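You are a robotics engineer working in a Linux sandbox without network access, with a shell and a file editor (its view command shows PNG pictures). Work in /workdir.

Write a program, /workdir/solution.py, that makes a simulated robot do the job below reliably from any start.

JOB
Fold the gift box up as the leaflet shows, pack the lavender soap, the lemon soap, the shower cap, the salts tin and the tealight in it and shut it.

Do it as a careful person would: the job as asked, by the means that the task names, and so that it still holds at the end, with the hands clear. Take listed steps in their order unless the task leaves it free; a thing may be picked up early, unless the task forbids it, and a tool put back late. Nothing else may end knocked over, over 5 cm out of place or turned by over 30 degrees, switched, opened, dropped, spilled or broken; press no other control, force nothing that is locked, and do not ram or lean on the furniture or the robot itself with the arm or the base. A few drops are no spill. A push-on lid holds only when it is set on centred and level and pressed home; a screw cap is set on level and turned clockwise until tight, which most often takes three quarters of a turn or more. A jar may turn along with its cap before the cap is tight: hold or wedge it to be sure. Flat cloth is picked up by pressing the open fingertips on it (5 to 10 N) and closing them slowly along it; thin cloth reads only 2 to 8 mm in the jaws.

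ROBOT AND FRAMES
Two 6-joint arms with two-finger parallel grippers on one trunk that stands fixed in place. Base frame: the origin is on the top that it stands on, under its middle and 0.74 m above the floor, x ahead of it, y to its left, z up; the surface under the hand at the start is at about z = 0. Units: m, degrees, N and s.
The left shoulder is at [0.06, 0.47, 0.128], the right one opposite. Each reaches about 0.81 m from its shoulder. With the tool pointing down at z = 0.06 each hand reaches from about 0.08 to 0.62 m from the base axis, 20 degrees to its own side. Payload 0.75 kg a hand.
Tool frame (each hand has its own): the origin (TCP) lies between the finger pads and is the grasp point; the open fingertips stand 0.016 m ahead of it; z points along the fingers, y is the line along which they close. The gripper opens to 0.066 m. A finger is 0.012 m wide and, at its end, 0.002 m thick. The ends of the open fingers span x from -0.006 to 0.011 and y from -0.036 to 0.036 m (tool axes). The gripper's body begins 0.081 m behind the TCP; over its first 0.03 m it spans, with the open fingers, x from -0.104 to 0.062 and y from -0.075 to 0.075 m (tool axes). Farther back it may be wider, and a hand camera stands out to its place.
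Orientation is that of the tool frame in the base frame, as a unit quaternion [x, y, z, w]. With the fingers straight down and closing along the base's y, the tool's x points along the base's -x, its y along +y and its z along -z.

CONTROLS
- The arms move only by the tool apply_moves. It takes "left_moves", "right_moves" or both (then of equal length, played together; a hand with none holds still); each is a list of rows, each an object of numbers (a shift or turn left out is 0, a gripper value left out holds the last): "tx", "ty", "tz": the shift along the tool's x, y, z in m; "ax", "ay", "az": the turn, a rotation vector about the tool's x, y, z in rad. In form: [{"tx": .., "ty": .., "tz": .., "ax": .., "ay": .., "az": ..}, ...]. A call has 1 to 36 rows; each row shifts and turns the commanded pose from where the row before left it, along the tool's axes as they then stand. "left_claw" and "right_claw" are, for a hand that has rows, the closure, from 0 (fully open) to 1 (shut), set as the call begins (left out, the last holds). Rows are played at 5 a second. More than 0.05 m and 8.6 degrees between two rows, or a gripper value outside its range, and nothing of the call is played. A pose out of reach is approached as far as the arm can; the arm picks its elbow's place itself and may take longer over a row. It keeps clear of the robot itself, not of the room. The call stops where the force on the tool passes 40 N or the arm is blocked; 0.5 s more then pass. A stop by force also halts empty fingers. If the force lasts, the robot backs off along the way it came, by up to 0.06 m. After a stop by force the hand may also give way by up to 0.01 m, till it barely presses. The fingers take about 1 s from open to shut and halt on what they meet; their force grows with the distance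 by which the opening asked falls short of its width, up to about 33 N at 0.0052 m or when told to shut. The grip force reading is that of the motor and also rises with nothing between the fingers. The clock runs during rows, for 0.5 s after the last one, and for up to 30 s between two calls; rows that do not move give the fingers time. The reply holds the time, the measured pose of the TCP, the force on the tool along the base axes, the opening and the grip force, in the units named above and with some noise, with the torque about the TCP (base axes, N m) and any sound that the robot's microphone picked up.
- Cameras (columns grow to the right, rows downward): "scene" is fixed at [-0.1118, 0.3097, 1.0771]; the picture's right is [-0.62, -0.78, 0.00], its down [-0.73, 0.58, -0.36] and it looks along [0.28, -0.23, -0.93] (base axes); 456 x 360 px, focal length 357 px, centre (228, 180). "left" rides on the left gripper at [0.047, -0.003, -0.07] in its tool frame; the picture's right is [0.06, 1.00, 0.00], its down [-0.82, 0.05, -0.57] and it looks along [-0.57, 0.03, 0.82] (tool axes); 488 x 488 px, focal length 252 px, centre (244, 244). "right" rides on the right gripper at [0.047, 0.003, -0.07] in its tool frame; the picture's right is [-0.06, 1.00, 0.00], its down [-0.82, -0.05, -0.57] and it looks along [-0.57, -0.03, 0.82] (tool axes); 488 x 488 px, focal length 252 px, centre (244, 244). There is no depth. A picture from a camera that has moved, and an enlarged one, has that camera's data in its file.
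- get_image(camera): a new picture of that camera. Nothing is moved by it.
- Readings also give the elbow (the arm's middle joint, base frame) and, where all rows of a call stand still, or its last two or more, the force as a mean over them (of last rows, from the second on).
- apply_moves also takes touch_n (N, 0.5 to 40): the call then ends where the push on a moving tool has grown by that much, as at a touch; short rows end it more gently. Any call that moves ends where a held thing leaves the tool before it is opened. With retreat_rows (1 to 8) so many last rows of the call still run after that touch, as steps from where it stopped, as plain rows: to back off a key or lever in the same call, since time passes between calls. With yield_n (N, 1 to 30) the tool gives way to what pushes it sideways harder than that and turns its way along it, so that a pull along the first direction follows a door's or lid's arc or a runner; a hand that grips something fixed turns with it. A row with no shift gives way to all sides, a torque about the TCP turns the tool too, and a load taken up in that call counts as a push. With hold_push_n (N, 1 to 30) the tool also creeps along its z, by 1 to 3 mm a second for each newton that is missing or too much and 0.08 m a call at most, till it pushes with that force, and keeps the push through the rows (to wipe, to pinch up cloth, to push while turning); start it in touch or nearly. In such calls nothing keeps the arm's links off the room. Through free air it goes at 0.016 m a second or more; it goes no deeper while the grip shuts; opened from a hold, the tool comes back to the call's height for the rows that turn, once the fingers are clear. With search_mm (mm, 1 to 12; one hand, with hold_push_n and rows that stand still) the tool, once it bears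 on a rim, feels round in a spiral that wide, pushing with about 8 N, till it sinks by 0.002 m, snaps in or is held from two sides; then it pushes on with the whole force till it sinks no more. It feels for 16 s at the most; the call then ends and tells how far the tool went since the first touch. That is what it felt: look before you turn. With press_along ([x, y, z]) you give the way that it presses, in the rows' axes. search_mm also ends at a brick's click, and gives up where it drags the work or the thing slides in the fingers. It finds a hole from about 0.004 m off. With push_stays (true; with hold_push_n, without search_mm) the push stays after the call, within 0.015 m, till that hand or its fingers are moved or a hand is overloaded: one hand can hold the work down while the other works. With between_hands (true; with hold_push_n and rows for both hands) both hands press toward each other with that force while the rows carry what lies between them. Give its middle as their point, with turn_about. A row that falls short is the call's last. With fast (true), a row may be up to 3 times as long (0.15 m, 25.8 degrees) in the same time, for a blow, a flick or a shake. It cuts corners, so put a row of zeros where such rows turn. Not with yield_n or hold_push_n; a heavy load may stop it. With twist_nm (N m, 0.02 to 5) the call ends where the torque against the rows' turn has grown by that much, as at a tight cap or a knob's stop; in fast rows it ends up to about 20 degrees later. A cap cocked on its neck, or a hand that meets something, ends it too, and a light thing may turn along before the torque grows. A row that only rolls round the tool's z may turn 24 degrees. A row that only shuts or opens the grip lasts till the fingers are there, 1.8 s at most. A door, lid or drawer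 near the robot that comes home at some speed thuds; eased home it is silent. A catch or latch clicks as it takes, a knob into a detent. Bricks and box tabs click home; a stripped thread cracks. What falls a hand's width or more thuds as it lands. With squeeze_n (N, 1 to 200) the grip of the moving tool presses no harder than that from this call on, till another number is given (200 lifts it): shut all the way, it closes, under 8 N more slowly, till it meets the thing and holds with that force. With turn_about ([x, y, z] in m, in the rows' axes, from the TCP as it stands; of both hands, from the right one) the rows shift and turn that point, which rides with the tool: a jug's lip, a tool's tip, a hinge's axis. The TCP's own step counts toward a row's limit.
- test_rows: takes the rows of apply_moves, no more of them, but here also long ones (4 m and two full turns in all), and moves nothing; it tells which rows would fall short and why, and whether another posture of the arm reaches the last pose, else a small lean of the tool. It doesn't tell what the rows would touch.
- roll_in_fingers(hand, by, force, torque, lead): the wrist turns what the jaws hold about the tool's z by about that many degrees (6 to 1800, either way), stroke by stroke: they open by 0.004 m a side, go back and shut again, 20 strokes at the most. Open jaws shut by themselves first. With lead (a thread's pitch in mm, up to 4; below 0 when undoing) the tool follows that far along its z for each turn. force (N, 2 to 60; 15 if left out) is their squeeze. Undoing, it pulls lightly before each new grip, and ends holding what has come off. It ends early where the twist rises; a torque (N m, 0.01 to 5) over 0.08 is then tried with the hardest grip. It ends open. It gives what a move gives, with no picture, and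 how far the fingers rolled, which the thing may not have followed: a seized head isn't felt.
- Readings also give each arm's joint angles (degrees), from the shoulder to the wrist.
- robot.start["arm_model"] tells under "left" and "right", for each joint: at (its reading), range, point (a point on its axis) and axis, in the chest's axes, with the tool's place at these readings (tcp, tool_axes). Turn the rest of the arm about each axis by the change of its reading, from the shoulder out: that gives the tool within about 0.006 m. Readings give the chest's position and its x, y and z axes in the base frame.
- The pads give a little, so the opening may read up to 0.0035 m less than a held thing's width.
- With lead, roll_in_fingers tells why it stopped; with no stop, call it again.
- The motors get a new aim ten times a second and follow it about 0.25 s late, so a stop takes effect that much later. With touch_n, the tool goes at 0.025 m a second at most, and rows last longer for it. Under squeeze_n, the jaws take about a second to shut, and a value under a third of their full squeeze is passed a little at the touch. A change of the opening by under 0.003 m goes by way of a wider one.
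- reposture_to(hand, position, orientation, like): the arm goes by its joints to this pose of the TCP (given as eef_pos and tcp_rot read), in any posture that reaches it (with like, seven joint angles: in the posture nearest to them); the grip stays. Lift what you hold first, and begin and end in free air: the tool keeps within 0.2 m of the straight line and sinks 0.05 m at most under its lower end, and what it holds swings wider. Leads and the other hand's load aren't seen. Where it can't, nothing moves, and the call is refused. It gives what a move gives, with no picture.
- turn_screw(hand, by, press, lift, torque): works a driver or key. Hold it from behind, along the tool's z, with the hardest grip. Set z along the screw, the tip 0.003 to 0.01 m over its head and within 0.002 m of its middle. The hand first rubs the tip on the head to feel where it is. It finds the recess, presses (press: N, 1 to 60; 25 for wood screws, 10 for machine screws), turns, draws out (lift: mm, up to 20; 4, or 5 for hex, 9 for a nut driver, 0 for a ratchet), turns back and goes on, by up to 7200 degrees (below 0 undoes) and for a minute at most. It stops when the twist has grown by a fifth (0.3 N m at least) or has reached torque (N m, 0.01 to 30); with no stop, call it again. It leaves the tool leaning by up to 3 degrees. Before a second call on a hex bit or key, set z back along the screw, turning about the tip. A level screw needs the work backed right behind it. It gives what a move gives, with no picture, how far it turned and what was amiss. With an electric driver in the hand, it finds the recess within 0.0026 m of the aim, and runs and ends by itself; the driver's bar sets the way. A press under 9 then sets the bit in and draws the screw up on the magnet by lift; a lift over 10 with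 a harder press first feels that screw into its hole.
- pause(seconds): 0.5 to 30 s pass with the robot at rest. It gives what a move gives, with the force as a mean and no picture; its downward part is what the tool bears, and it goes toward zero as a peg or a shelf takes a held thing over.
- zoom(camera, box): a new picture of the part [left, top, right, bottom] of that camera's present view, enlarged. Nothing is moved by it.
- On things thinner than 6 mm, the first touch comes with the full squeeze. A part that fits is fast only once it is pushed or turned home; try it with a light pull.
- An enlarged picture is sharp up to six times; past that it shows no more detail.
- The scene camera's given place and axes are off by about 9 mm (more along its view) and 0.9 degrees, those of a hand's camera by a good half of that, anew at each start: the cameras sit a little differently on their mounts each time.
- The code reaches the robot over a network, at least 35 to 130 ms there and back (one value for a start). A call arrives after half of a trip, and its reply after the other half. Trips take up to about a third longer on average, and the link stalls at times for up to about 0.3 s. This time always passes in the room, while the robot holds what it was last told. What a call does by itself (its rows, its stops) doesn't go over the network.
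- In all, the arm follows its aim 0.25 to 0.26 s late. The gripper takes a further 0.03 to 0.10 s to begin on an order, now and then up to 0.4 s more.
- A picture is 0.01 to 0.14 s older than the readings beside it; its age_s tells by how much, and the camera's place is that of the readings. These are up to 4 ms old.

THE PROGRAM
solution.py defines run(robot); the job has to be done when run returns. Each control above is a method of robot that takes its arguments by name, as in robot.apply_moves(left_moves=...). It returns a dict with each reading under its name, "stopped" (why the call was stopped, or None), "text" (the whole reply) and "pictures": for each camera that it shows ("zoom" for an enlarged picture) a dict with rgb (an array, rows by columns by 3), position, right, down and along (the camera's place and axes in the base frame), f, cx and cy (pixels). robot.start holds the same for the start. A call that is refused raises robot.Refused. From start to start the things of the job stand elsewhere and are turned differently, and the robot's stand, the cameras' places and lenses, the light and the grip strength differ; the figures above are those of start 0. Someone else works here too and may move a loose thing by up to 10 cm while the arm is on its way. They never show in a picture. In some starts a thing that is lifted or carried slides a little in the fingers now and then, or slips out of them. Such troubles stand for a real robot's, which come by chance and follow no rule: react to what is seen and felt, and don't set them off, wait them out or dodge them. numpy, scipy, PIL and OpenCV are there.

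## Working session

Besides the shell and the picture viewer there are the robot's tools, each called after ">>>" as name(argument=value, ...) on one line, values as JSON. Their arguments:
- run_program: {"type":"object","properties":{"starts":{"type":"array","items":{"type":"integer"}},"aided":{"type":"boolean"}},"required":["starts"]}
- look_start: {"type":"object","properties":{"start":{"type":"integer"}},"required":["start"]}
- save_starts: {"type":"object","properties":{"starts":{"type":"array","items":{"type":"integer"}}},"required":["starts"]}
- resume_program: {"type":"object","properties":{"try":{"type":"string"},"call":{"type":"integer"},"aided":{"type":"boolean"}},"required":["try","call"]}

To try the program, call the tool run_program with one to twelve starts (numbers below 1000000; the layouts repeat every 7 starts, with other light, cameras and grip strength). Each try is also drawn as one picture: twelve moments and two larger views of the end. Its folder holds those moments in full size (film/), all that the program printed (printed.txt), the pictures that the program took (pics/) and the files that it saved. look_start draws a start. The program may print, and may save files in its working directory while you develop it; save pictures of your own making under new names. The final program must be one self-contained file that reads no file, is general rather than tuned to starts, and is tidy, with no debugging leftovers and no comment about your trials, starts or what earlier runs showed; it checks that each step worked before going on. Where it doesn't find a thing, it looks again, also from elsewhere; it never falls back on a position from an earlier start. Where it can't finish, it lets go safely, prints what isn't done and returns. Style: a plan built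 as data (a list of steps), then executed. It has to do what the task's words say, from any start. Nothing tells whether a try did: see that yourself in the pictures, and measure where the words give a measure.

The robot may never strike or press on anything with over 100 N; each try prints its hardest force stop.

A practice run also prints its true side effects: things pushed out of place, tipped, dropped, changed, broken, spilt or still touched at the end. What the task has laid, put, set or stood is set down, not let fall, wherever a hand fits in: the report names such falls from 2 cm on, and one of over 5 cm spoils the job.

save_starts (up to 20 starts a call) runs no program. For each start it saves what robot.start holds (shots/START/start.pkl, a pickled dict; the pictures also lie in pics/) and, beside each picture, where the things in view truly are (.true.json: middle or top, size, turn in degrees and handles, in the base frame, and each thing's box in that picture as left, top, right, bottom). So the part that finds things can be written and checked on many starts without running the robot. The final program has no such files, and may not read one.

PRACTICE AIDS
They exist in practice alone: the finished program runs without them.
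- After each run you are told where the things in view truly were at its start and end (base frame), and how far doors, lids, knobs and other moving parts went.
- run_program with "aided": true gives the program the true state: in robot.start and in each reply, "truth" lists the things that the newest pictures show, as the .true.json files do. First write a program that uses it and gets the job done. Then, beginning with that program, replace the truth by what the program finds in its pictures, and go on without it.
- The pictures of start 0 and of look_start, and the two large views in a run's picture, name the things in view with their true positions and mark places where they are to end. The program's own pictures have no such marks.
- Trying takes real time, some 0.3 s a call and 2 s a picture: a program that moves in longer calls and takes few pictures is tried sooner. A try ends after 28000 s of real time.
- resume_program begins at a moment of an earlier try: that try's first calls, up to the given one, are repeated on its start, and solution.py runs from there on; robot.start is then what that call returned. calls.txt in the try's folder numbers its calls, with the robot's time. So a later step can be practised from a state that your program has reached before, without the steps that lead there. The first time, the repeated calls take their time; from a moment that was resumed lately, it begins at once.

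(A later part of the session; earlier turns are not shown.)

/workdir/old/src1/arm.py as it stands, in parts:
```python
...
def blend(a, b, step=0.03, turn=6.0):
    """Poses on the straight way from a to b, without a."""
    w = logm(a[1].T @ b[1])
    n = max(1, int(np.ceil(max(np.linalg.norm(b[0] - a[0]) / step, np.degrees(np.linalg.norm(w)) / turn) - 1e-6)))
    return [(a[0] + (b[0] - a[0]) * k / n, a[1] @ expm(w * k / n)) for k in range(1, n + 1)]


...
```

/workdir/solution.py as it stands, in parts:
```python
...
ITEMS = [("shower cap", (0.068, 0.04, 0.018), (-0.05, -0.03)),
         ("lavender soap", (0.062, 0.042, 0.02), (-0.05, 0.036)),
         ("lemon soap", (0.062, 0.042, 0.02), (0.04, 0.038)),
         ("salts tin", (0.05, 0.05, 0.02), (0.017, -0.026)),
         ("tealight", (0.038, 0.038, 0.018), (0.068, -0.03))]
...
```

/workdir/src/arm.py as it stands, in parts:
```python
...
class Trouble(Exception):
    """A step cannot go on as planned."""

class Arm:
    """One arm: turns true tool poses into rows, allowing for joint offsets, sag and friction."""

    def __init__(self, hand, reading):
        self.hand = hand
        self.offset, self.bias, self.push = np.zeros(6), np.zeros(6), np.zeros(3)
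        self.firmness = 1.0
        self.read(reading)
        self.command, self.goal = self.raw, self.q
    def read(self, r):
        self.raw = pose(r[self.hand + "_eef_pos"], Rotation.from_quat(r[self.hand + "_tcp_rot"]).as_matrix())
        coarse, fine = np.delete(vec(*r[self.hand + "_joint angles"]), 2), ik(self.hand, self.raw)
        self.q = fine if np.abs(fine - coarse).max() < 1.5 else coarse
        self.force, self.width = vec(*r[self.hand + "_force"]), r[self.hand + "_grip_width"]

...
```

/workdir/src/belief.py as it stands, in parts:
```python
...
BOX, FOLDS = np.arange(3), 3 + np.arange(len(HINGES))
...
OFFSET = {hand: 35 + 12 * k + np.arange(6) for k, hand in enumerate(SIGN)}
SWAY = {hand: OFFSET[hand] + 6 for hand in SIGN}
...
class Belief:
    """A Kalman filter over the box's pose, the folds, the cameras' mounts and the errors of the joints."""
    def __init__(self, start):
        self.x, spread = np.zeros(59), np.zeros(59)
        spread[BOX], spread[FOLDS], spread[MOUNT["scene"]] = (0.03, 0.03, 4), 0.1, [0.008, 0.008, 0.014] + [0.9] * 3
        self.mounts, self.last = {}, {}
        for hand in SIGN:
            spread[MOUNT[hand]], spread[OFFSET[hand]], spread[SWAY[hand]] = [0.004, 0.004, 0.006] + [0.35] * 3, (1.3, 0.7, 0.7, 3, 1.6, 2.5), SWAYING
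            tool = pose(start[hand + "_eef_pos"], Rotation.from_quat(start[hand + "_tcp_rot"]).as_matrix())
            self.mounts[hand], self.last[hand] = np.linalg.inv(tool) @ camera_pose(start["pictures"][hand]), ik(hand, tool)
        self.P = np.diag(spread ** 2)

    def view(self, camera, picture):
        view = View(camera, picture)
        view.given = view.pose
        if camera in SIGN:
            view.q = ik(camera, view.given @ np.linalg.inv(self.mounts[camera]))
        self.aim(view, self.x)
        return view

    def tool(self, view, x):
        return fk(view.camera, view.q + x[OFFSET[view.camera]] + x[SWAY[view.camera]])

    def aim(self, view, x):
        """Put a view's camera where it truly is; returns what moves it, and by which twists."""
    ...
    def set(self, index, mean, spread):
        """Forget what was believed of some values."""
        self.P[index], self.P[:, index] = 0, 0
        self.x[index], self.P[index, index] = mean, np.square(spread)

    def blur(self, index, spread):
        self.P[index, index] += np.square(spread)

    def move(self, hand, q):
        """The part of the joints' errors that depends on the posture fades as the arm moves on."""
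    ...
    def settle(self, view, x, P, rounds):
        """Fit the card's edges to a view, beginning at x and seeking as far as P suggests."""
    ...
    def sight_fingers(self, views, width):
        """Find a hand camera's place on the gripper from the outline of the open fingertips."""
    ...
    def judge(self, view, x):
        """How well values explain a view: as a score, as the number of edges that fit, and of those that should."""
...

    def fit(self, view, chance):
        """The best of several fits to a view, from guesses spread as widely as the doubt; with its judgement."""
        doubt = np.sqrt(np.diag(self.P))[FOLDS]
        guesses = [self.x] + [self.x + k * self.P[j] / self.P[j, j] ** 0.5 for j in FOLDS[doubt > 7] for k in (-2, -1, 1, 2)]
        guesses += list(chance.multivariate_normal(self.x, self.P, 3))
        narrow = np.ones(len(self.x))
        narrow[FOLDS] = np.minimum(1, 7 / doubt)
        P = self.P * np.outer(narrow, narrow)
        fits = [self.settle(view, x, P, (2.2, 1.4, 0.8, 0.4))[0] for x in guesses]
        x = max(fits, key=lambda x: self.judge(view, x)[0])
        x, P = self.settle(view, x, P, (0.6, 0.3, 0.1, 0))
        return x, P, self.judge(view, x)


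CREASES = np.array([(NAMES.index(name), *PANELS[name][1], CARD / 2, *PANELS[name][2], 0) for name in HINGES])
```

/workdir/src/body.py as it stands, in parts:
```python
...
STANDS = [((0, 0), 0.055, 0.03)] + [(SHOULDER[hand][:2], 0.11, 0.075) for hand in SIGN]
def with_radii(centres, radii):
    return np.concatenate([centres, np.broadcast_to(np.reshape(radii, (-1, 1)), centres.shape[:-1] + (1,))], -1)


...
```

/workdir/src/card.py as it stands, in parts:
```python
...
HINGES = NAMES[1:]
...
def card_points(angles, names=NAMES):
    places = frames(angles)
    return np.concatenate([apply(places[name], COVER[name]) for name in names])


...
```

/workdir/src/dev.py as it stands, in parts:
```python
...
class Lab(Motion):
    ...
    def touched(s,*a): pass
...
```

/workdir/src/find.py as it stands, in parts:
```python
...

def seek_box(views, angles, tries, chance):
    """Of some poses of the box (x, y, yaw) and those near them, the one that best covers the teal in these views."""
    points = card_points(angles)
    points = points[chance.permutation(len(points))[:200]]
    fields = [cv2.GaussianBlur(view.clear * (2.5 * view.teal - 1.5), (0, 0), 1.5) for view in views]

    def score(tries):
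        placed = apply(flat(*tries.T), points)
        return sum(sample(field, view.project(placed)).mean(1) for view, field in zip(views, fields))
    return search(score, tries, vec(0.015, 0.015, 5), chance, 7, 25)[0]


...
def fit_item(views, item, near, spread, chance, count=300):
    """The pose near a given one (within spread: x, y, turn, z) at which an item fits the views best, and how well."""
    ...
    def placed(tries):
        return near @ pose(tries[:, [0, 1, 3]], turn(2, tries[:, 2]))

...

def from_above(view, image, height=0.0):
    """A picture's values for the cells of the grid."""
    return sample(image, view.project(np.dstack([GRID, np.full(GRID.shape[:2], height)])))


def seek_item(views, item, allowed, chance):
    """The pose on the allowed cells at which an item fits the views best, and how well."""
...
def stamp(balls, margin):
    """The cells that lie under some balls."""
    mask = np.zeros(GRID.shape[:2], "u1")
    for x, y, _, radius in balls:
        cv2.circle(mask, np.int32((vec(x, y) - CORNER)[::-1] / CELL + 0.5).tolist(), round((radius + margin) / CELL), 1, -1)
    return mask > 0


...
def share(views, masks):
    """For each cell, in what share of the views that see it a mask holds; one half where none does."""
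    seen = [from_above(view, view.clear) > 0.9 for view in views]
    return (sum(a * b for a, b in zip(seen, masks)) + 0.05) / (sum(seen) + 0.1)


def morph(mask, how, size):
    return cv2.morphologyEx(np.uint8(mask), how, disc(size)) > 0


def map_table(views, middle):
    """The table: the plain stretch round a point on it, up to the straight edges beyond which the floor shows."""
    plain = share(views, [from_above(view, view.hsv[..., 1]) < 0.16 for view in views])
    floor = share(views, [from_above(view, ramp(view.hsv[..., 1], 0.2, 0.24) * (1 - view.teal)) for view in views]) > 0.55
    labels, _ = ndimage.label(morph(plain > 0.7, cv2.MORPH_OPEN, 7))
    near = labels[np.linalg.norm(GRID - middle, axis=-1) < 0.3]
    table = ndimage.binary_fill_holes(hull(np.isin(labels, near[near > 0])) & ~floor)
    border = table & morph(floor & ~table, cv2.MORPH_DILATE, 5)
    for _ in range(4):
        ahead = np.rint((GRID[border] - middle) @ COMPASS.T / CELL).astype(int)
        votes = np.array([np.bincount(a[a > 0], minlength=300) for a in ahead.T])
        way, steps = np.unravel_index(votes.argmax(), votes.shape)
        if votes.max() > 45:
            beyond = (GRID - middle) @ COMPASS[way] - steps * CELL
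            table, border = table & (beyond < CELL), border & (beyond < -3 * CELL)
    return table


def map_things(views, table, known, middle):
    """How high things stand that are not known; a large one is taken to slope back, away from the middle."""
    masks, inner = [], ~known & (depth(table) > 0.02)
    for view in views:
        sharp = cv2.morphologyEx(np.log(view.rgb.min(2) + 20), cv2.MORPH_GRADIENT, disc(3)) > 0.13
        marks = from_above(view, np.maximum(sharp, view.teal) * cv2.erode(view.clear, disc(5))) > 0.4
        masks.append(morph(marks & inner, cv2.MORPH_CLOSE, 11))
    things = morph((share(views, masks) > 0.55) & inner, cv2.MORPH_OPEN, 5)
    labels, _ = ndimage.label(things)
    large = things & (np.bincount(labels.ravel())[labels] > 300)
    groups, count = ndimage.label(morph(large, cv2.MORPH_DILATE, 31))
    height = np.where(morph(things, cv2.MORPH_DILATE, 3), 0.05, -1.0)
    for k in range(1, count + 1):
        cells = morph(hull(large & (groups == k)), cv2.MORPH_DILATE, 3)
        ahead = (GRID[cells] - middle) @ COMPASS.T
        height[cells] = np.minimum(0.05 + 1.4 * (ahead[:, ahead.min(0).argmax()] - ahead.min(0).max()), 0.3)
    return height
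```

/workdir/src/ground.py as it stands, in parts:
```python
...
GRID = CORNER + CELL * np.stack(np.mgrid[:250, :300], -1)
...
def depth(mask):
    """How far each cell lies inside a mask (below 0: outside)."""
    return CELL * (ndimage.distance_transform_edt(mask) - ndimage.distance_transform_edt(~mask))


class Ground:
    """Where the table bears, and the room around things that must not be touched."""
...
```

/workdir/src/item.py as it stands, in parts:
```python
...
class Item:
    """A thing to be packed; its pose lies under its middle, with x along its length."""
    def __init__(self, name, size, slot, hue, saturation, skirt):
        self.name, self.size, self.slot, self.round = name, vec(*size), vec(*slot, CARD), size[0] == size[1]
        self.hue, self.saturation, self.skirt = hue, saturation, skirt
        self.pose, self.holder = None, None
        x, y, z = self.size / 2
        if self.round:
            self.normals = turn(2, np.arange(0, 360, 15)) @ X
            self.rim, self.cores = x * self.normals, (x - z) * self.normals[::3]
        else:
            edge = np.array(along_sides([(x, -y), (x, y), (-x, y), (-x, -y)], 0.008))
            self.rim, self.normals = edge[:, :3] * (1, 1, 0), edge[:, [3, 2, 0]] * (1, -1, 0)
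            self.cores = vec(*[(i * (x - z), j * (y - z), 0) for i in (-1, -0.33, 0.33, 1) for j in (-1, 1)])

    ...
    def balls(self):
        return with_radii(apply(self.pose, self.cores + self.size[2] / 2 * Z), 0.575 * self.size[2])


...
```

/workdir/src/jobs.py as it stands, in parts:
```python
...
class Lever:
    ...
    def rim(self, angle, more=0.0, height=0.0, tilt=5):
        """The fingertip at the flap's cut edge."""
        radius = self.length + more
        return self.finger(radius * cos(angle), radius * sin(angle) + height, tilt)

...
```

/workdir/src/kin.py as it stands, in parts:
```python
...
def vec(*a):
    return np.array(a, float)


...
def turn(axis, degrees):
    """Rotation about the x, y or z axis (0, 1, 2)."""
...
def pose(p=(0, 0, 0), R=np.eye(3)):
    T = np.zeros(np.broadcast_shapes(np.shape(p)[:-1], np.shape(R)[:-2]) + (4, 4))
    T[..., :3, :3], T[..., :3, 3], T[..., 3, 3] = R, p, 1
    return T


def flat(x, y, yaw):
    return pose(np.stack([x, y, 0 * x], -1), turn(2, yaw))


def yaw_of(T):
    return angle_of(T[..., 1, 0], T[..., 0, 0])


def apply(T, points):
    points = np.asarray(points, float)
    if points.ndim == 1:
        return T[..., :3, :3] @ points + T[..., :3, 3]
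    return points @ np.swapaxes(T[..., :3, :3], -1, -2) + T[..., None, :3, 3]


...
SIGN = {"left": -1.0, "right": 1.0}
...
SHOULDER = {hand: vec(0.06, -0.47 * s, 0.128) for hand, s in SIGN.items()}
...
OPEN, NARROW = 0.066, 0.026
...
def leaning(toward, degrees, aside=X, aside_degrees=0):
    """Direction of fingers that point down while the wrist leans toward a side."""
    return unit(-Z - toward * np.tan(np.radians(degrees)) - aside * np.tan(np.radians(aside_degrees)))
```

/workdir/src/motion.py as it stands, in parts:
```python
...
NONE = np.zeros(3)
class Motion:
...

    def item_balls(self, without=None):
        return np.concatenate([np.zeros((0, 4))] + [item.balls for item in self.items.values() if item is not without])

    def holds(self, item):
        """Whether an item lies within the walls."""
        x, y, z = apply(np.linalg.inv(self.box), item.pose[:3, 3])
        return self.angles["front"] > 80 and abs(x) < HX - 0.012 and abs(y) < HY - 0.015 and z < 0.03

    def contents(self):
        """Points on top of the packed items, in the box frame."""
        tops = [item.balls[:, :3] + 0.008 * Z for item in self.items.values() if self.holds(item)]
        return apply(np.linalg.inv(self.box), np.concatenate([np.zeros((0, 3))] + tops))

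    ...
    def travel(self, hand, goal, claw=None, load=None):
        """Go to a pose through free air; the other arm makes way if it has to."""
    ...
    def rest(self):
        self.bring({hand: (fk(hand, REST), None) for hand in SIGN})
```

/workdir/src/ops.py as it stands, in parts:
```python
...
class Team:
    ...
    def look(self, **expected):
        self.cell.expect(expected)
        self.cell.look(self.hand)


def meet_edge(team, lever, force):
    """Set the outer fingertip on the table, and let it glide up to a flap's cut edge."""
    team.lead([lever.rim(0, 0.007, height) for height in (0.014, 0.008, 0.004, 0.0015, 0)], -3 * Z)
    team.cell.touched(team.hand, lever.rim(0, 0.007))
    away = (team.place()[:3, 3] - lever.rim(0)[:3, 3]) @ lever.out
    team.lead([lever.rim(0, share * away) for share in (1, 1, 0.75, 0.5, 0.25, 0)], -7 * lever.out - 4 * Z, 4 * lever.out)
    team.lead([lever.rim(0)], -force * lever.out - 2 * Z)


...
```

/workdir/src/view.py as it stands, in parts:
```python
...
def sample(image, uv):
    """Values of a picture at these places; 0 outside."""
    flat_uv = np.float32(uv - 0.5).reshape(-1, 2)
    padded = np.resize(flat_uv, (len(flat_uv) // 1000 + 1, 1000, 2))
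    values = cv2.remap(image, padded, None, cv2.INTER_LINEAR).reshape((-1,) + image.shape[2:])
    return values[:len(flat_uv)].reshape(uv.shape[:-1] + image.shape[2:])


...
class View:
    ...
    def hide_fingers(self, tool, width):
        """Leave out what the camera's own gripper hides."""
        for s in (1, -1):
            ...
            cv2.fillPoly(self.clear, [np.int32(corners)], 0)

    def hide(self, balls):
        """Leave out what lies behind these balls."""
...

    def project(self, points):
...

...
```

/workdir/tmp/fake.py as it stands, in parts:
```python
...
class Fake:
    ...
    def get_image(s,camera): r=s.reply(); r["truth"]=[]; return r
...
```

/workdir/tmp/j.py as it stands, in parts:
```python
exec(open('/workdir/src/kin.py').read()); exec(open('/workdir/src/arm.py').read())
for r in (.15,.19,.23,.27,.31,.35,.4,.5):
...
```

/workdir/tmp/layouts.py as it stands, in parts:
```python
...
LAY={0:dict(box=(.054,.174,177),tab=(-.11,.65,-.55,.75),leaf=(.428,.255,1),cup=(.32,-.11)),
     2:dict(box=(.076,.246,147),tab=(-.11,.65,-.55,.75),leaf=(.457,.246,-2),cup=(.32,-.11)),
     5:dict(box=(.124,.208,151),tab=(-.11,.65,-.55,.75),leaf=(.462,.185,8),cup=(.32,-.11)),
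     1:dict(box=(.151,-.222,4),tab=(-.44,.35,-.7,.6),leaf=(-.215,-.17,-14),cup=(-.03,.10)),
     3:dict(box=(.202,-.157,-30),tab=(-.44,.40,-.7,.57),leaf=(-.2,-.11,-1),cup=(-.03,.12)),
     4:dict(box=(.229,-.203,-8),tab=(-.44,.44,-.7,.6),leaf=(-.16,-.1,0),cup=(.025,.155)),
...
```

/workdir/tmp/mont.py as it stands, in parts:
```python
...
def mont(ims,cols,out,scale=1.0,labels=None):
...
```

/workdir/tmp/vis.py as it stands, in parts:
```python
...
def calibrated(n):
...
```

View /workdir/tmp/a.png

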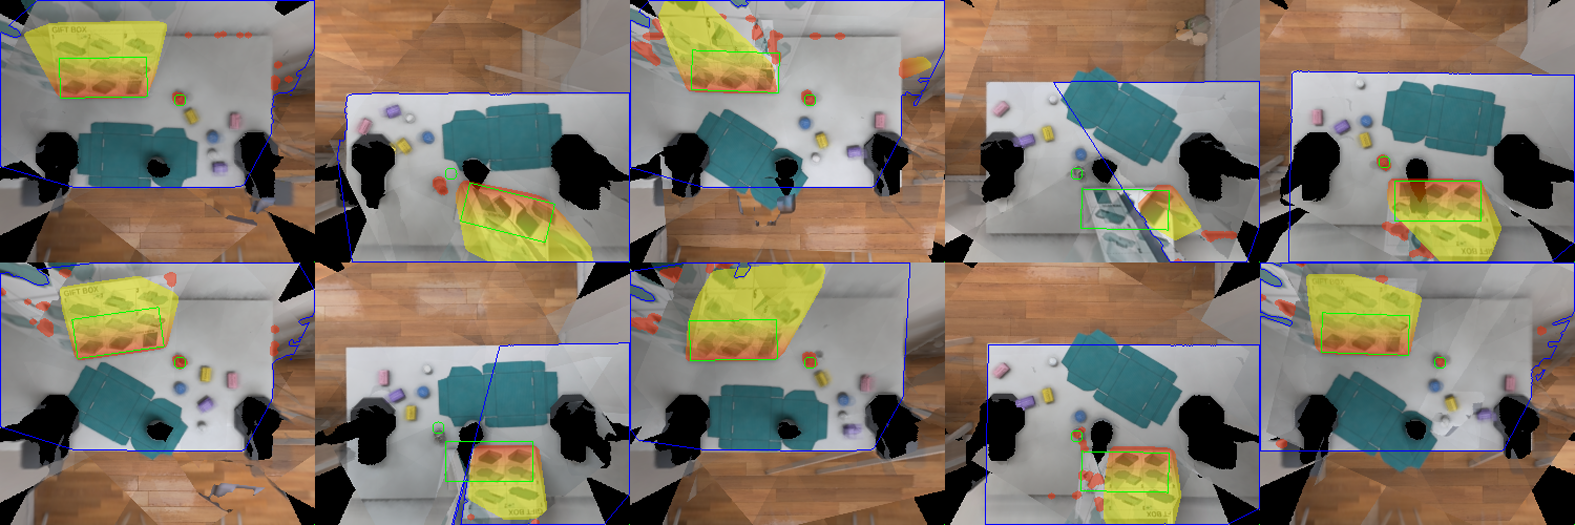

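```bash
cd /workdir; python3 - <<'E'
s=open('src/find.py').read()
s=s.replace("""(1 - view.teal)) for view in views]) > 0.55
""","""(1 - view.teal)) for view in views])
    floor = morph(floor > 0.55, cv2.MORPH_OPEN, 13)
""")
s=s.replace("""    things = morph((share(views, masks) > 0.55) & inner, cv2.MORPH_OPEN, 5)
    labels, _ = ndimage.label(things)
    large = things & (np.bincount(labels.ravel())[labels] > 300)
""","""    things, traces = (morph((share(views, masks) > least) & inner, cv2.MORPH_OPEN, 5) for least in (0.55, 0.3))
    labels, _ = ndimage.label(things)
    large = things & (np.bincount(labels.ravel())[labels] > 300)
    large = traces & morph(large, cv2.MORPH_DILATE, 61) & (depth(~things | large) > 0.04) | large
""")
open('src/find.py','w').write(s)
E
python3 tmp/t6.py | cut -c1-150
```

```text
0 sho 5,-1,-0 q0.73 lav 5,-1,-1 q0.71 lem 6,-0,1 q0.81 sal 5,-1,0 q0.87 tea 5,-1,0 q0.98 next 0.62 9.5s
1 sho 0,-3,1 q0.83 lav -0,-3,-1 q0.86 lem -2,-3,-1 q0.88 sal -1,-2,0 q0.91 tea 0,-3,0 q0.97 next 0.68 7.7s
2 sho 3,3,0 q0.85 lav 3,1,0 q0.83 lem 4,3,1 q0.89 sal 1,3,0 q0.93 tea 4,1,0 q0.85 next 0.56 7.9s
3 sho 6,-1,1 q0.70 lav 6,2,-0 q0.87 lem 6,0,-1 q0.91 sal 7,0,0 q0.93 tea 5,-0,0 q0.81 next 0.76 8.0s
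4 sho 5,-1,0 q0.78 lav 4,-0,-2 q0.88 lem 1,0,-1 q0.91 sal 3,-1,0 q0.95 tea 3,-5,0 q0.87 next 0.68 7.7s
5 sho -2,-2,-0 q0.79 lav -2,-1,0 q0.78 lem -1,-1,-0 q0.88 sal -1,-0,0 q0.92 tea 0,0,0 q0.74 next 0.62 9.2s
6 sho -5,-3,1 q0.63 lav -6,-2,0 q0.85 lem -4,-4,1 q0.92 sal -3,-3,0 q0.92 tea -3,-2,0 q0.88 next 0.69 10.3s
7 sho 5,-4,-1 q0.72 lav 5,-5,-1 q0.69 lem 5,-2,0 q0.79 sal 5,-3,0 q0.90 tea 5,-3,0 q0.97 next 0.57 10.0s
10 sho 11,-3,-1 q0.78 lav 10,1,-1 q0.94 lem 9,-1,-1 q0.93 sal 8,-0,0 q0.94 tea 9,-4,0 q0.90 next 0.69 11.0s
16 sho 3,3,-1 q0.73 lav 2,3,1 q0.75 lem 2,4,-0 q0.83 sal 1,4,0 q0.91 tea 3,4,0 q0.87 next 0.65 10.7s
```

View /workdir/tmp/a.png

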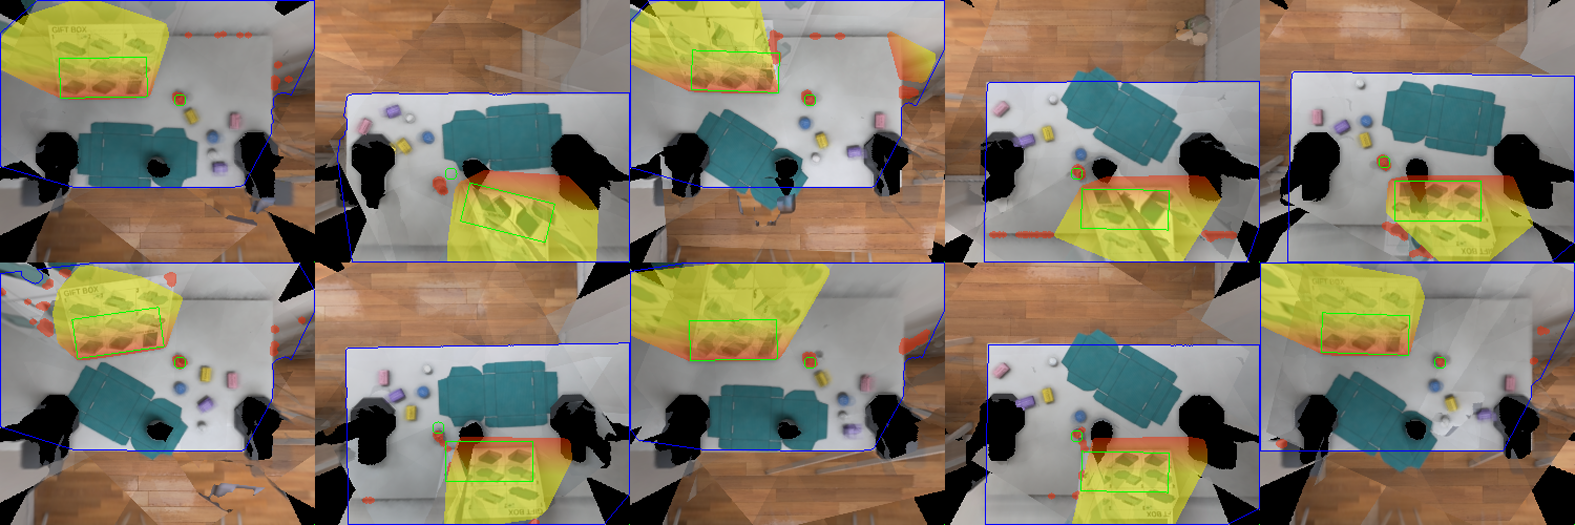

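```bash
cd /workdir; cat > tmp/t7.py <<'E'
exec(open('/workdir/tmp/vis.py').read()+open('/workdir/tmp/layouts.py').read())
ims=[];ch=np.random.default_rng(0)
for n in (1,3,5,6):
    d,T,B,V=calibrated(n)
    print(n,[(k,np.round(t['centre'],3).tolist(),t['size']) for k,t in T.items() if 'cup' in k or 'tea' in k], LAY[n%7].get('cup') if isinstance(LAY[n%7],dict) else '')
    for name in ('tealight',[k for k in T if 'cup' in k][0]):
        p=vec(*T[name]['centre']); c=[]
        for v in V:
            uv=v.project(p)
            if sample(v.clear,uv[None])[0]>.9:
                r=v.f*.05/np.linalg.norm(p-v.pose[:3,3])
                c.append((r,cv2.resize(cv2.getRectSubPix(np.uint8(np.clip(v.rgb,0,255)),(int(2*r),int(2*r)),tuple(map(float,uv))),(110,110))[...,::-1]))
        c.sort(key=lambda a:-a[0]); c=[a[1] for a in c][:6]
        ims+=c+[np.zeros((110,110,3),'u1')]*(6-len(c))
mont(ims,12,'/workdir/tmp/a.png',1)
E
python3 tmp/t7.py
```

```text
1 [('tealight', [0.241, 0.302, 0.009], [0.038, 0.038, 0.018])] (-0.03, 0.1)Traceback (most recent call last):
  File "/workdir/tmp/t7.py", line 6, in <module>
    for name in ('tealight',[k for k in T if 'cup' in k][0]):
                            ~~~~~~~~~~~~~~~~~~~~~~~~~~~~^^^
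IndexError: list index out of range
```

View /workdir/tmp/a.png

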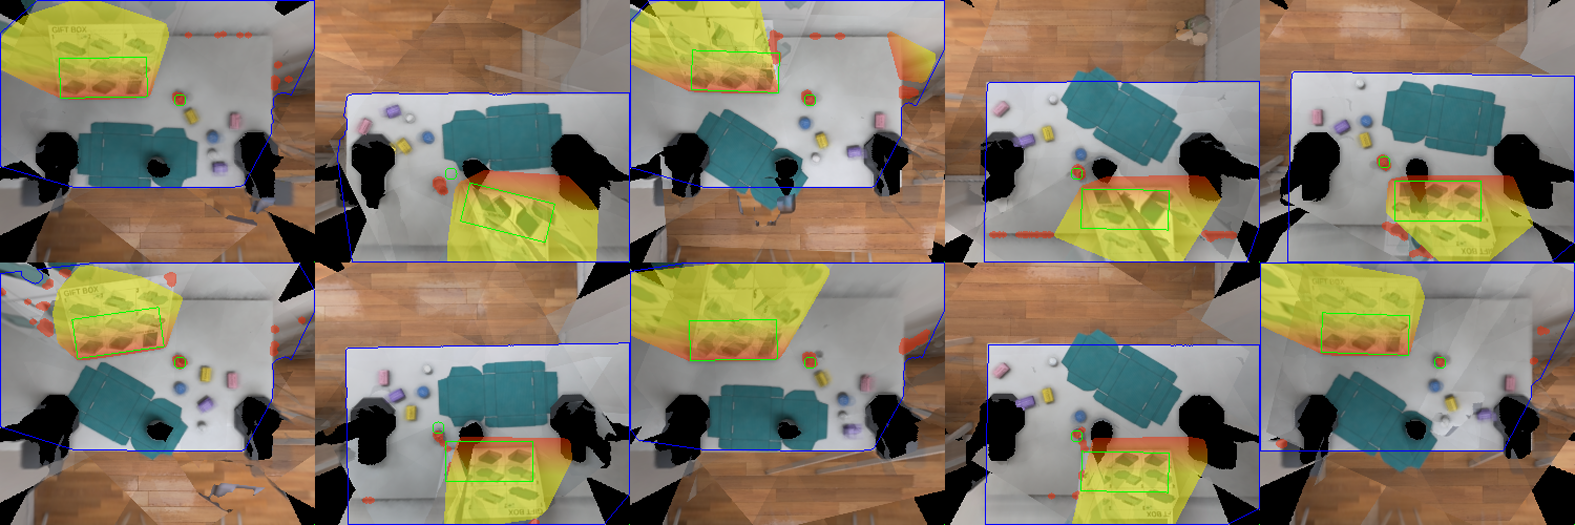

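```bash
cd /workdir; cat > tmp/t7.py <<'E'
exec(open('/workdir/tmp/vis.py').read()+open('/workdir/tmp/layouts.py').read())
ims=[];ch=np.random.default_rng(0)
POSTS=np.array([(0,0,z,.05 if z<.07 else .03) for z in np.arange(.02,1,.02)])
for n in (0,1,3,4,5,6):
    d,T,B,V=calibrated(n); box=flat(*B.x[BOX])
    for v in V: v.hide(np.concatenate([POSTS]+[balls(h,q,OPEN) for h,q in v.arms.items() if h!=v.camera]))
    table=map_table(V,box[:2,3]); allowed=table&~stamp(np.array([(*xy,0,r) for xy,r,_ in STANDS]),.0); i=Item(*ITEMS[-1])
    for k in range(2):
        i.pose,q=seek_item(V,i,allowed,ch); allowed&=~stamp(i.balls,.012); p=i.pose[:3,3]+.009*Z; c=[]; print(n,p,round(q,2))
        for v in V:
            uv=v.project(p)
            if sample(v.clear,uv[None])[0]>.9:
                r=v.f*.05/np.linalg.norm(p-v.pose[:3,3])
                c.append((r,cv2.resize(cv2.getRectSubPix(np.uint8(np.clip(v.rgb,0,255)),(int(2*r),int(2*r)),tuple(map(float,uv))),(110,110))[...,::-1]))
        c.sort(key=lambda a:-a[0]); c=[a[1] for a in c][:6]
        ims+=c+[np.zeros((110,110,3),'u1')]*(6-len(c))
mont(ims,12,'/workdir/tmp/a.png',1)
E
python3 tmp/t7.py
```

```text
0 [ 0.06 -0.26  0.01] 0.98
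0 [0.35 0.45 0.01] 0.6
1 [0.24 0.3  0.01] 0.97
1 [-0.15 -0.31  0.01] 0.68
3 [0.32 0.23 0.01] 0.81
3 [-0.1  -0.21  0.01] 0.75
4 [0.4  0.27 0.01] 0.87
4 [-0.07 -0.05  0.01] 0.68
5 [ 0.02 -0.21  0.01] 0.74
5 [0.36 0.36 0.01] 0.62
6 [0.29 0.21 0.01] 0.88
6 [-0.09 -0.18  0.01] 0.69
```

View /workdir/tmp/a.png

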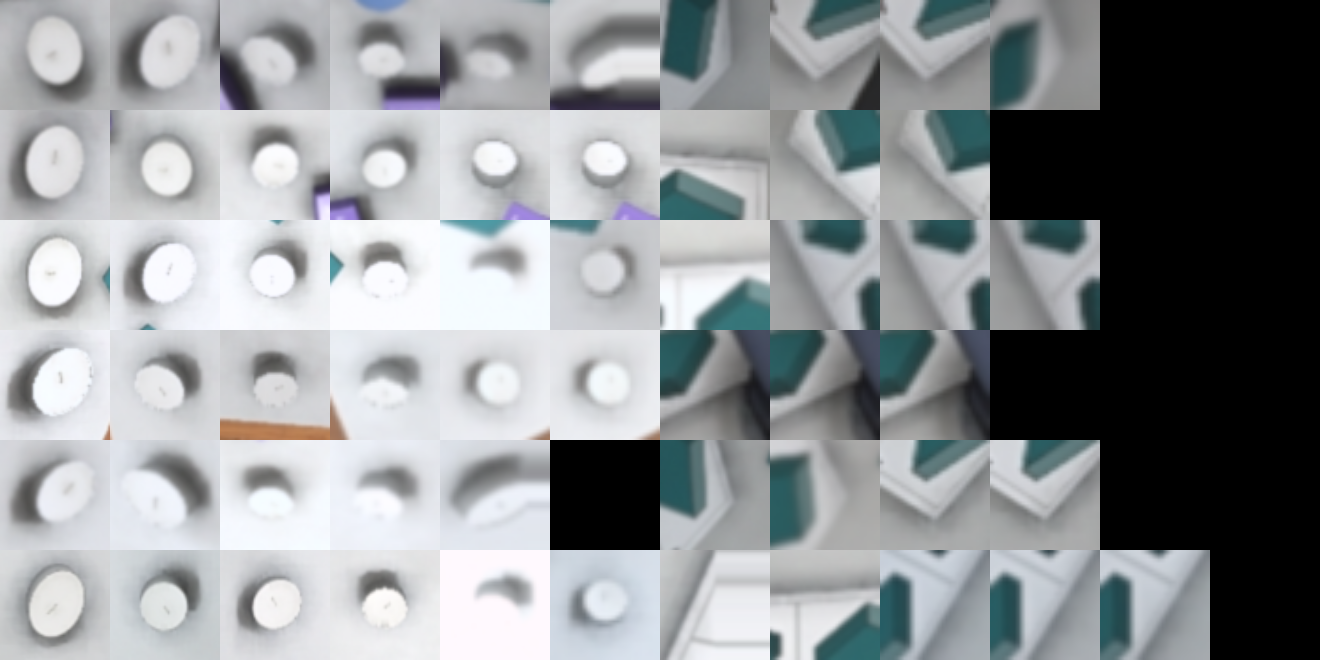

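```bash
cd /workdir; mkdir -p old/dead; mv src/cell.py src/dev0.py src/dev1.py src/dev2.py src/s4.py old/dead/; cp src/dev.py old/dead/lab.py
python3 - <<'E'
s=open('src/find.py').read()
s=s.replace("np.minimum(0.05 + 1.4 *","np.minimum(0.06 + 1.4 *")
s=s.replace('''def seek_box(views, angles, tries, chance):
    """Of some poses of the box (x, y, yaw) and those near them, the one that best covers the teal in these views."""
''','''def seek_box(views, angles, near, spread, chance):
    """The pose of the box (x, y, yaw), within a spread of a given one, that best covers the teal in these views."""
    tries = near + spread * chance.uniform(-1, 1, (int(np.prod(spread / vec(0.012, 0.012, 4))) + 200, 3))
''')
open('src/find.py','w').write(s)
s=open('src/belief.py').read()
a=s.index('    def fit(self, view, chance)'); b=s.index('CREASES = ')
s=s[:a]+'''    def fit(self, view, chance, seek):
        """The best of several fits to a view, from guesses spread as widely as the doubt; with its judgement."""
        doubt, start = np.sqrt(np.diag(self.P)), self.x.copy()
        guesses = list(chance.multivariate_normal(self.x, self.P, 2)) + [self.x]
        if seek:
            self.aim(view, start)
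            start[BOX] = seek_box([view], dict(zip(HINGES, start[FOLDS])), start[BOX], 2.5 * doubt[BOX] + (0.03, 0.03, 6), chance)
            guesses.append(start)
        for j in FOLDS[doubt[FOLDS] > 7]:
            steps = np.linspace(0, 2 * doubt[j], int(doubt[j] / 8) + 2)[1:]
            guesses += [start + step * self.P[j] / self.P[j, j] for step in np.r_[steps, -steps]]
        narrow = np.ones(len(start))
        narrow[FOLDS], narrow[BOX] = 7 / doubt[FOLDS], (0.012, 0.012, 4) / doubt[BOX]
        P = self.P * np.outer(*[np.minimum(narrow, 1)] * 2)
        fits = [self.settle(view, x, P, (2.2, 1.4, 0.8, 0.4))[0] for x in guesses]
        x = max(fits, key=lambda x: self.judge(view, x)[0])
        x, P = self.settle(view, x, P, (0.6, 0.3, 0.1, 0))
        return x, P, self.judge(view, x)

    def after(self, views, chance, seek=False):
        """The belief after these views, its score, and the share of the edges that were found where it puts them."""
        new, total = copy.deepcopy(self), np.zeros(3)
        for view in views:
            if view.camera in SIGN:
                new.move(view.camera, view.q)
            x, P, verdict = new.fit(view, chance, seek)
            total += verdict
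            if verdict[1] > 0.5 * verdict[2] + 2:
                new.x, new.P = x, P
        return new, total[0], total[1] / (total[2] + 5)


'''+s[b:]
open('src/belief.py','w').write(s)
E
cat > src/cell.py <<'E'


# ---------------------------------------------------------------- the robot with its eyes
# Places of the left hand, the heading of its camera, and its lean, from which the table is looked over.
OUTLOOKS = [((0.32, 0.29, 0.315), 180, -14), ((0.22, 0.24, 0.32), -90, 0),
            ((0.15, 0.22, 0.32), 0, 0), ((0.29, 0.13, 0.315), 90, -10)]
POST = np.array([(0, 0, z, 0.05 if z < 0.07 else 0.03) for z in np.arange(0.02, 1, 0.02)])
FEET = np.array([(*xy, 0, plate) for xy, plate, _ in STANDS])


class Cell(Motion):
    """Keeps track of the box, its folds and the items."""

    def __init__(self, robot):
        super().__init__(robot)
        self.belief, self.free = Belief(robot.start), None
        self.items = {row[0]: Item(*row) for row in ITEMS}

    def shoot(self, camera):
        view = self.belief.view(camera, self.robot.get_image(camera=camera)["pictures"][camera])
        view.screens = np.concatenate([POST] + [arm.balls for hand, arm in self.arms.items() if hand != camera])
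        view.width = self.arms[camera].width if camera in SIGN else 0
        return view

    def screened(self, view):
        """A view as it is now believed to have been taken, without what the robot hides in it."""
        self.belief.aim(view, self.belief.x)
        view.hide(view.screens)
        if view.camera in SIGN:
            view.hide_fingers(self.belief.tool(view, self.belief.x), view.width)
        return view

    def adopt(self, belief):
        box = flat(*belief.x[BOX])
        for item in self.placed():
            if self.holds(item):
                item.pose = box @ np.linalg.inv(self.box) @ item.pose
        self.belief, self.box, self.angles = belief, box, dict(zip(HINGES, belief.x[FOLDS]))
        for hand, arm in self.arms.items():
            arm.offset = belief.x[OFFSET[hand]] + belief.x[SWAY[hand]]

    def look_round(self, swing=0):
        """Views of the table from both hands and from above."""
        views = []
        for k, (place, heading, lean) in enumerate(OUTLOOKS):
            for hand, s in SIGN.items():
                way = turn(2, -s * (heading - swing)) @ X
                self.travel(hand, aim(vec(*place) * (1, -s, 1), leaning(way, lean), np.cross(Z, way), NONE), OPEN)
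                views.append(self.shoot(hand))
            if k % 2 == 0:
                views.append(self.shoot("scene"))
        self.rest()
        return [self.shoot("scene")] + views

    def survey(self):
        """Find the blank, and by it the errors of cameras and joints; then the table, the items and all else."""
        unknown = np.min([np.linalg.norm(GRID - SHOULDER[hand][:2], axis=-1) for hand in SIGN], 0) > 0.22
        for arm in self.arms.values():
            unknown &= np.linalg.norm(GRID - arm.pose[:2, 3], axis=-1) > 0.08
        self.ground, views = Ground(unknown, np.where(unknown, 0.24, -1.0)), []
        for swing in (0, 20):
            views += self.look_round(swing)
            if self.find_blank(views):
                break
        else:
            raise Trouble("the blank is not to be found")
        views, middle = [self.screened(view) for view in views], self.box[:2, 3]
        table = map_table(views, middle)
        known = stamp(with_radii(apply(self.box, card_points(self.angles)), 0), 0.02) | stamp(FEET, 0)
        self.free = table & ~stamp(FEET, 0)
        for item in self.items.values():
            if item.hue is None:
                self.free &= depth(map_things(views, table, known, middle) < 0.055) > 0.02
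            if self.find(item, views, self.free):
                known |= stamp(item.balls, 0.025)
        self.ground = Ground(table, map_things(views, table, known, middle))

    def find_blank(self, views):
        for hand in SIGN:
            self.belief.sight_fingers([view for view in views if view.camera == hand], self.arms[hand].width)
        guesses = []
        for heading in (0, 90, 180, 270):
            belief = copy.deepcopy(self.belief)
            belief.x[BOX] = seek_box(views[:1], {}, vec(0.2, 0, heading), vec(0.35, 0.45, 45), self.chance)
            guesses.append(belief.after(views[:1], self.chance))
        belief, _, found = max(guesses, key=lambda guess: guess[1])[0].after(views[1:], self.chance, True)
        if found > 0.7:
            self.adopt(belief)
        return found > 0.7

    def expect(self, **folds):
        """Tell what some folds have become: a likely angle and a spread for each."""
        for name, (angle, spread) in folds.items():
            self.belief.set(FOLDS[HINGES.index(name)], angle, spread)

    def doubt(self, name):
        k = FOLDS[HINGES.index(name)]
        return np.sqrt(self.belief.P[k, k])

    def slid(self, box):
        """Tell that the box is being slid to this pose."""
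        step = np.r_[(box - self.box)[:2, 3], yaw_of(np.linalg.inv(self.box) @ box)]
        self.belief.x[BOX] += 0.85 * step
        self.belief.blur(BOX, 0.2 * np.abs(step) + (0.004, 0.004, 2))
        self.adopt(self.belief)

    def look(self, camera, seek=False):
        """Bring what is believed of the box up to date; where the view does not bear it out, seek the box anew."""
        self.belief.blur(BOX, (0.002, 0.002, 0.7))
        self.belief.blur(FOLDS, np.where(np.abs(self.belief.x[FOLDS]) > 4, 1.5, 0.2))
        views = [self.screened(self.shoot(camera))]
        belief, score, found = self.belief.after(views, self.chance, seek)
        if found < 0.7 and camera in SIGN:
            views.insert(0, self.screened(self.shoot("scene")))
            belief, score, found = self.belief.after(views, self.chance, seek)
        if found < 0.7:
            self.belief.blur(BOX, (0.04, 0.04, 10))
            anew = self.belief.after(views, self.chance, True)
            if anew[1] > score + 25:
                belief, score, found = anew
        self.adopt(belief)
        return self.screened(views[-1])

    def confirm(self, hand, box):
        """Before a hand goes down: make sure that the box still lies where the move was planned for."""
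        self.look(hand)
        if len(blend(box, self.box, 0.02, 6)) > 1:
            raise Moved("the box has moved")

    def find(self, item, views, allowed):
        """Seek an item on the allowed cells; tell whether it was found."""
        others = self.item_balls(item)
        found, quality = seek_item(views, item, allowed & ~stamp(others, 0), self.chance)
        if quality > item.sure:
            item.pose = found
        return quality > item.sure

    def sees(self, item, view, spread):
        """Whether a view shows an item about where it is believed to be; if so its pose is put right."""
        found, quality = fit_item([view], item, item.pose, spread, self.chance)
        if quality > item.sure:
            item.pose = found
        return quality > item.sure

    def search(self, item):
        """Look for an item that is not where it was: near by from where the hands are, then all over the table."""
        item.holder = None
        if item.pose is not None:
            views = [self.screened(self.shoot(camera)) for camera in ("scene", *SIGN)]
            if self.find(item, views, self.free & stamp(item.balls, 0.1)):
                return
        for swing in (0, 20):
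            if self.find(item, [self.screened(view) for view in self.look_round(swing)], self.free):
                return
        raise Trouble("the %s is not to be found" % item.name)

    def spot(self, hand, item):
        """Make sure of an item's place with the camera of a hand that is over it."""
        if not self.sees(item, self.look(hand), (0.018, 0.018, 20, 0)):
            self.search(item)

    def grasp_seen(self, hand, item, grasp):
        """How an item sits in the fingers now."""
        view = self.look(hand)
        item.pose = self.arms[hand].pose @ np.linalg.inv(grasp)
        self.sees(item, view, (0.012, 0, 0, 0.005))
        return np.linalg.inv(item.pose) @ self.arms[hand].pose

    def review(self):
        """Check from above that the box and the loose items lie where they are believed to."""
        view = self.look("scene")
        for item in self.items.values():
            if item.pose is None:
                self.search(item)
            elif not self.holds(item) and in_sight(view, item, apply(self.box, card_points(self.angles))):
                if fit_item([view], item, item.pose, (0.015, 0.015, 20, 0), self.chance)[1] < 0.5 * item.sure:
                    self.search(item)
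E
python3 - <<'E'
import re
def sub(f,a,b,n=1):
    s=open(f).read(); assert a in s,(f,a); open(f,'w').write(s.replace(a,b) if n==0 else s.replace(a,b,n))
sub('/workdir/src/find.py','def from_above','''def in_sight(view, item, card):
    """Whether neither the robot nor the card hides an item."""
    uv = view.project(apply(item.pose, 1.3 * item.rim + item.size[2] * Z))
    return sample(view.clear, uv).min() > 0.9 and cdist(uv, view.project(card)).min() > 6


def from_above''')
sub('/workdir/src/item.py',"        self.pose, self.holder = None, None\n","        self.pose, self.holder, self.sure = None, None, 0.6 if hue is None else 0.45\n")
sub('/workdir/src/arm.py','''class Arm:''','''class Moved(Trouble):
    """A thing no longer lies where a move was planned for."""


class Arm:''')
sub('/workdir/src/motion.py','''    def item_balls(self, without=None):
        return np.concatenate([np.zeros((0, 4))] + [item.balls for item in self.items.values() if item is not without])
''','''    def placed(self):
        return [item for item in self.items.values() if item.pose is not None]

    def item_balls(self, without=None):
        return np.concatenate([np.zeros((0, 4))] + [item.balls for item in self.placed() if item is not without])
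''')
sub('/workdir/src/motion.py',"for item in self.items.values() if self.holds(item)]","for item in self.placed() if self.holds(item)]")
sub('/workdir/src/ops.py',"self.cell.expect(expected)","self.cell.expect(**expected)")
sub('/workdir/src/ops.py',"    team.cell.touched(team.hand, lever.rim(0, 0.007))\n","")
E
cat tmp/feas.py; cat tmp/fake.py; cat show.sh; cat tmp/layouts.py
```

```text
import os; os.environ['OPENBLAS_NUM_THREADS']='1'
import sys,time
exec(''.join(open(f'/workdir/src/{n}.py').read() for n in ('kin','body','card','item','ground','jobs','arm','motion','stage'))+open('tmp/layouts.py').read())
class C: pass
for L in map(int,sys.argv[1:]):
    c=C(); c.ground=true_ground(L); c.box=flat(*np.array(LAY[L]['box'],float)); c.angles=dict.fromkeys(NAMES,0.); c.items={}
    print('layout',L)
    groups=[({'side+':(flap_job,158,88),'side-':(flap_job,158,88)}),
      {n:(ear_job,t,87) for n,t in (('front ear+',152),('front ear-',152),('back ear+',165),('back ear-',165))},
      {'front':(front_job,90,89)},{'wing+':(flap_job,156,90),'wing-':(flap_job,156,90)},{'flap':(flap_job,100,62)},{'back':(back_job,60,20)},{'lid':(lid_job,105,90)}]
    for g in groups:
        g=dict(g)
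        while g:
            t=time.time()
            jobs={n:f(n,c.angles,top) for n,(f,top,_) in g.items()}
            solved={n:j.solve(c.box[None],c.ground,.001) for n,j in jobs.items()}
            n=min(solved,key=lambda n:solved[n][0][0]); moved=''
            if solved[n][0][0]>=3:
                try:
                    way=best_station(c,jobs); c.box=way[-1]; moved='slide %d'%len(way)
                except Trouble as e: print('  FAIL',list(g),e); break
                solved={n:j.solve(c.box[None],c.ground,.004) for n,j in jobs.items()}
                n=min(solved,key=lambda n:solved[n][0][0])
            print('  %-12s cost %.1f %s box %.3f %.3f %.0f %s  (%.0fs)'%(n,solved[n][0][0],solved[n][1][0][0],*c.box[:2,3],yaw_of(c.box),moved,time.time()-t),flush=True)
            c.angles[n]=g.pop(n)[2]
            if n=='front': c.angles.update(top=81,inner=99)
# kinematic stand-in for the robot, to catch coding errors before a real run
import os; os.environ['OPENBLAS_NUM_THREADS']='1'
import pickle,sys,os,time,json,numpy as np
src=open('/workdir/solution.py').read(); G={}; exec(compile(src,'solution.py','exec'),G); globals().update({k:v for k,v in G.items() if not k.startswith('__')})
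class Fake:
    class Refused(Exception): pass
    def __init__(s,n):
        s.start=pickle.load(open(f'/workdir/shots/{n}/start.pkl','rb')); s.t=0
        s.start['truth']=json.load(open(f'/workdir/shots/{n}/pics/000_scene.true.json'))['things']
        s.T={h:pose(s.start[h+'_eef_pos'],Rotation.from_quat(s.start[h+'_tcp_rot']).as_matrix()) for h in SIGN}; s.w={h:.066 for h in SIGN}
    def reply(s):
        r=dict(t=s.t,stopped=None,text='',truth=s.start['truth'],pictures=s.start['pictures'])
        for h,T in s.T.items():
            r.update({h+'_eef_pos':T[:3,3],h+'_tcp_rot':Rotation.from_matrix(T[:3,:3]).as_quat(),h+'_joint angles':np.insert(ik(h,T),2,0),h+'_force':[0,0,0],h+'_grip_width':s.w[h]})
        return r
    def apply_moves(s,**k):
        for h in SIGN:
            rows=k.get(h+'_moves',[]); assert len(rows)<=36
            for r in rows:
                v=[r.get(x,0) for x in ROW]; assert np.linalg.norm(v[:3])<=.05 and np.linalg.norm(v[3:])<=.15
                s.T[h]=s.T[h]@pose(v[:3],expm(v[3:]))
            if rows: n=len(rows)
            if h+'_claw' in k: assert rows; s.w[h]=.044 if k.get('squeeze_n')==16 else .066*(1-k[h+'_claw'])
        s.t+=n*.2+.6; return s.reply()
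    def pause(s,seconds): s.t+=seconds; return s.reply()
    def get_image(s,camera): r=s.reply(); r["truth"]=[]; return r
os.makedirs('/tmp/fake',exist_ok=True); os.chdir('/tmp/fake'); os.system('rm -f log.txt')
_play=Motion.play
def _p(s,paths,*a,**k):
    f=getattr(s.robot,'r',s.robot)
    for h in SIGN: f.T[h]=s.arms[h].command
    return _play(s,paths,*a,**k)
Motion.play=_p
def _exp(s,e):
    for k,v in e.items(): s.angles[k]=v[0]
G['Lab'].expect=_exp
t=time.time(); f=Fake(int(sys.argv[1]) if len(sys.argv)>1 else 4); G['run'](f); print('ok sim',round(f.t),'cpu',round(time.time()-t,1))
d=$(ls -dt runs/*/ | head -1); echo $d; cat $d/printed.txt | tail -12; cat $d/log.txt | sed 's,  *, ,g;s,\[ ,[,g' | cut -c1-200 | tail -${3:-60}
[ -n "$1" ] && python3 tmp/mont.py ${1:-3} ${2:-1} $(ls $d/pics/*.png | grep -v /000_)
# approximate true grounds, real frame
LAY={0:dict(box=(.054,.174,177),tab=(-.11,.65,-.55,.75),leaf=(.428,.255,1),cup=(.32,-.11)),
     2:dict(box=(.076,.246,147),tab=(-.11,.65,-.55,.75),leaf=(.457,.246,-2),cup=(.32,-.11)),
     5:dict(box=(.124,.208,151),tab=(-.11,.65,-.55,.75),leaf=(.462,.185,8),cup=(.32,-.11)),
     1:dict(box=(.151,-.222,4),tab=(-.44,.35,-.7,.6),leaf=(-.215,-.17,-14),cup=(-.03,.10)),
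     3:dict(box=(.202,-.157,-30),tab=(-.44,.40,-.7,.57),leaf=(-.2,-.11,-1),cup=(-.03,.12)),
     4:dict(box=(.229,-.203,-8),tab=(-.44,.44,-.7,.6),leaf=(-.16,-.1,0),cup=(.025,.155)),
     6:dict(box=(.168,-.202,2),tab=(-.44,.42,-.7,.6),leaf=(-.15,-.08,0),cup=(.01,.16))}
def true_ground(n):
    L=LAY[n%7]; x,y=GRID[...,0],GRID[...,1]; t=L['tab']
    table=(x>t[0])&(x<t[1])&(y>t[2])&(y<t[3])
    p=(GRID-L['leaf'][:2])@turn(2,L['leaf'][2])[:2,:2]
    height=np.where((np.abs(p[...,0])<.0965)&(np.abs(p[...,1])<.21),np.minimum(.04+1.4*(.0965+p[...,0]*np.sign(L['leaf'][0])),.3),-1.)
    height[np.linalg.norm(GRID-L['cup'],axis=-1)<.03]=.05
    return Ground(table,height)
```

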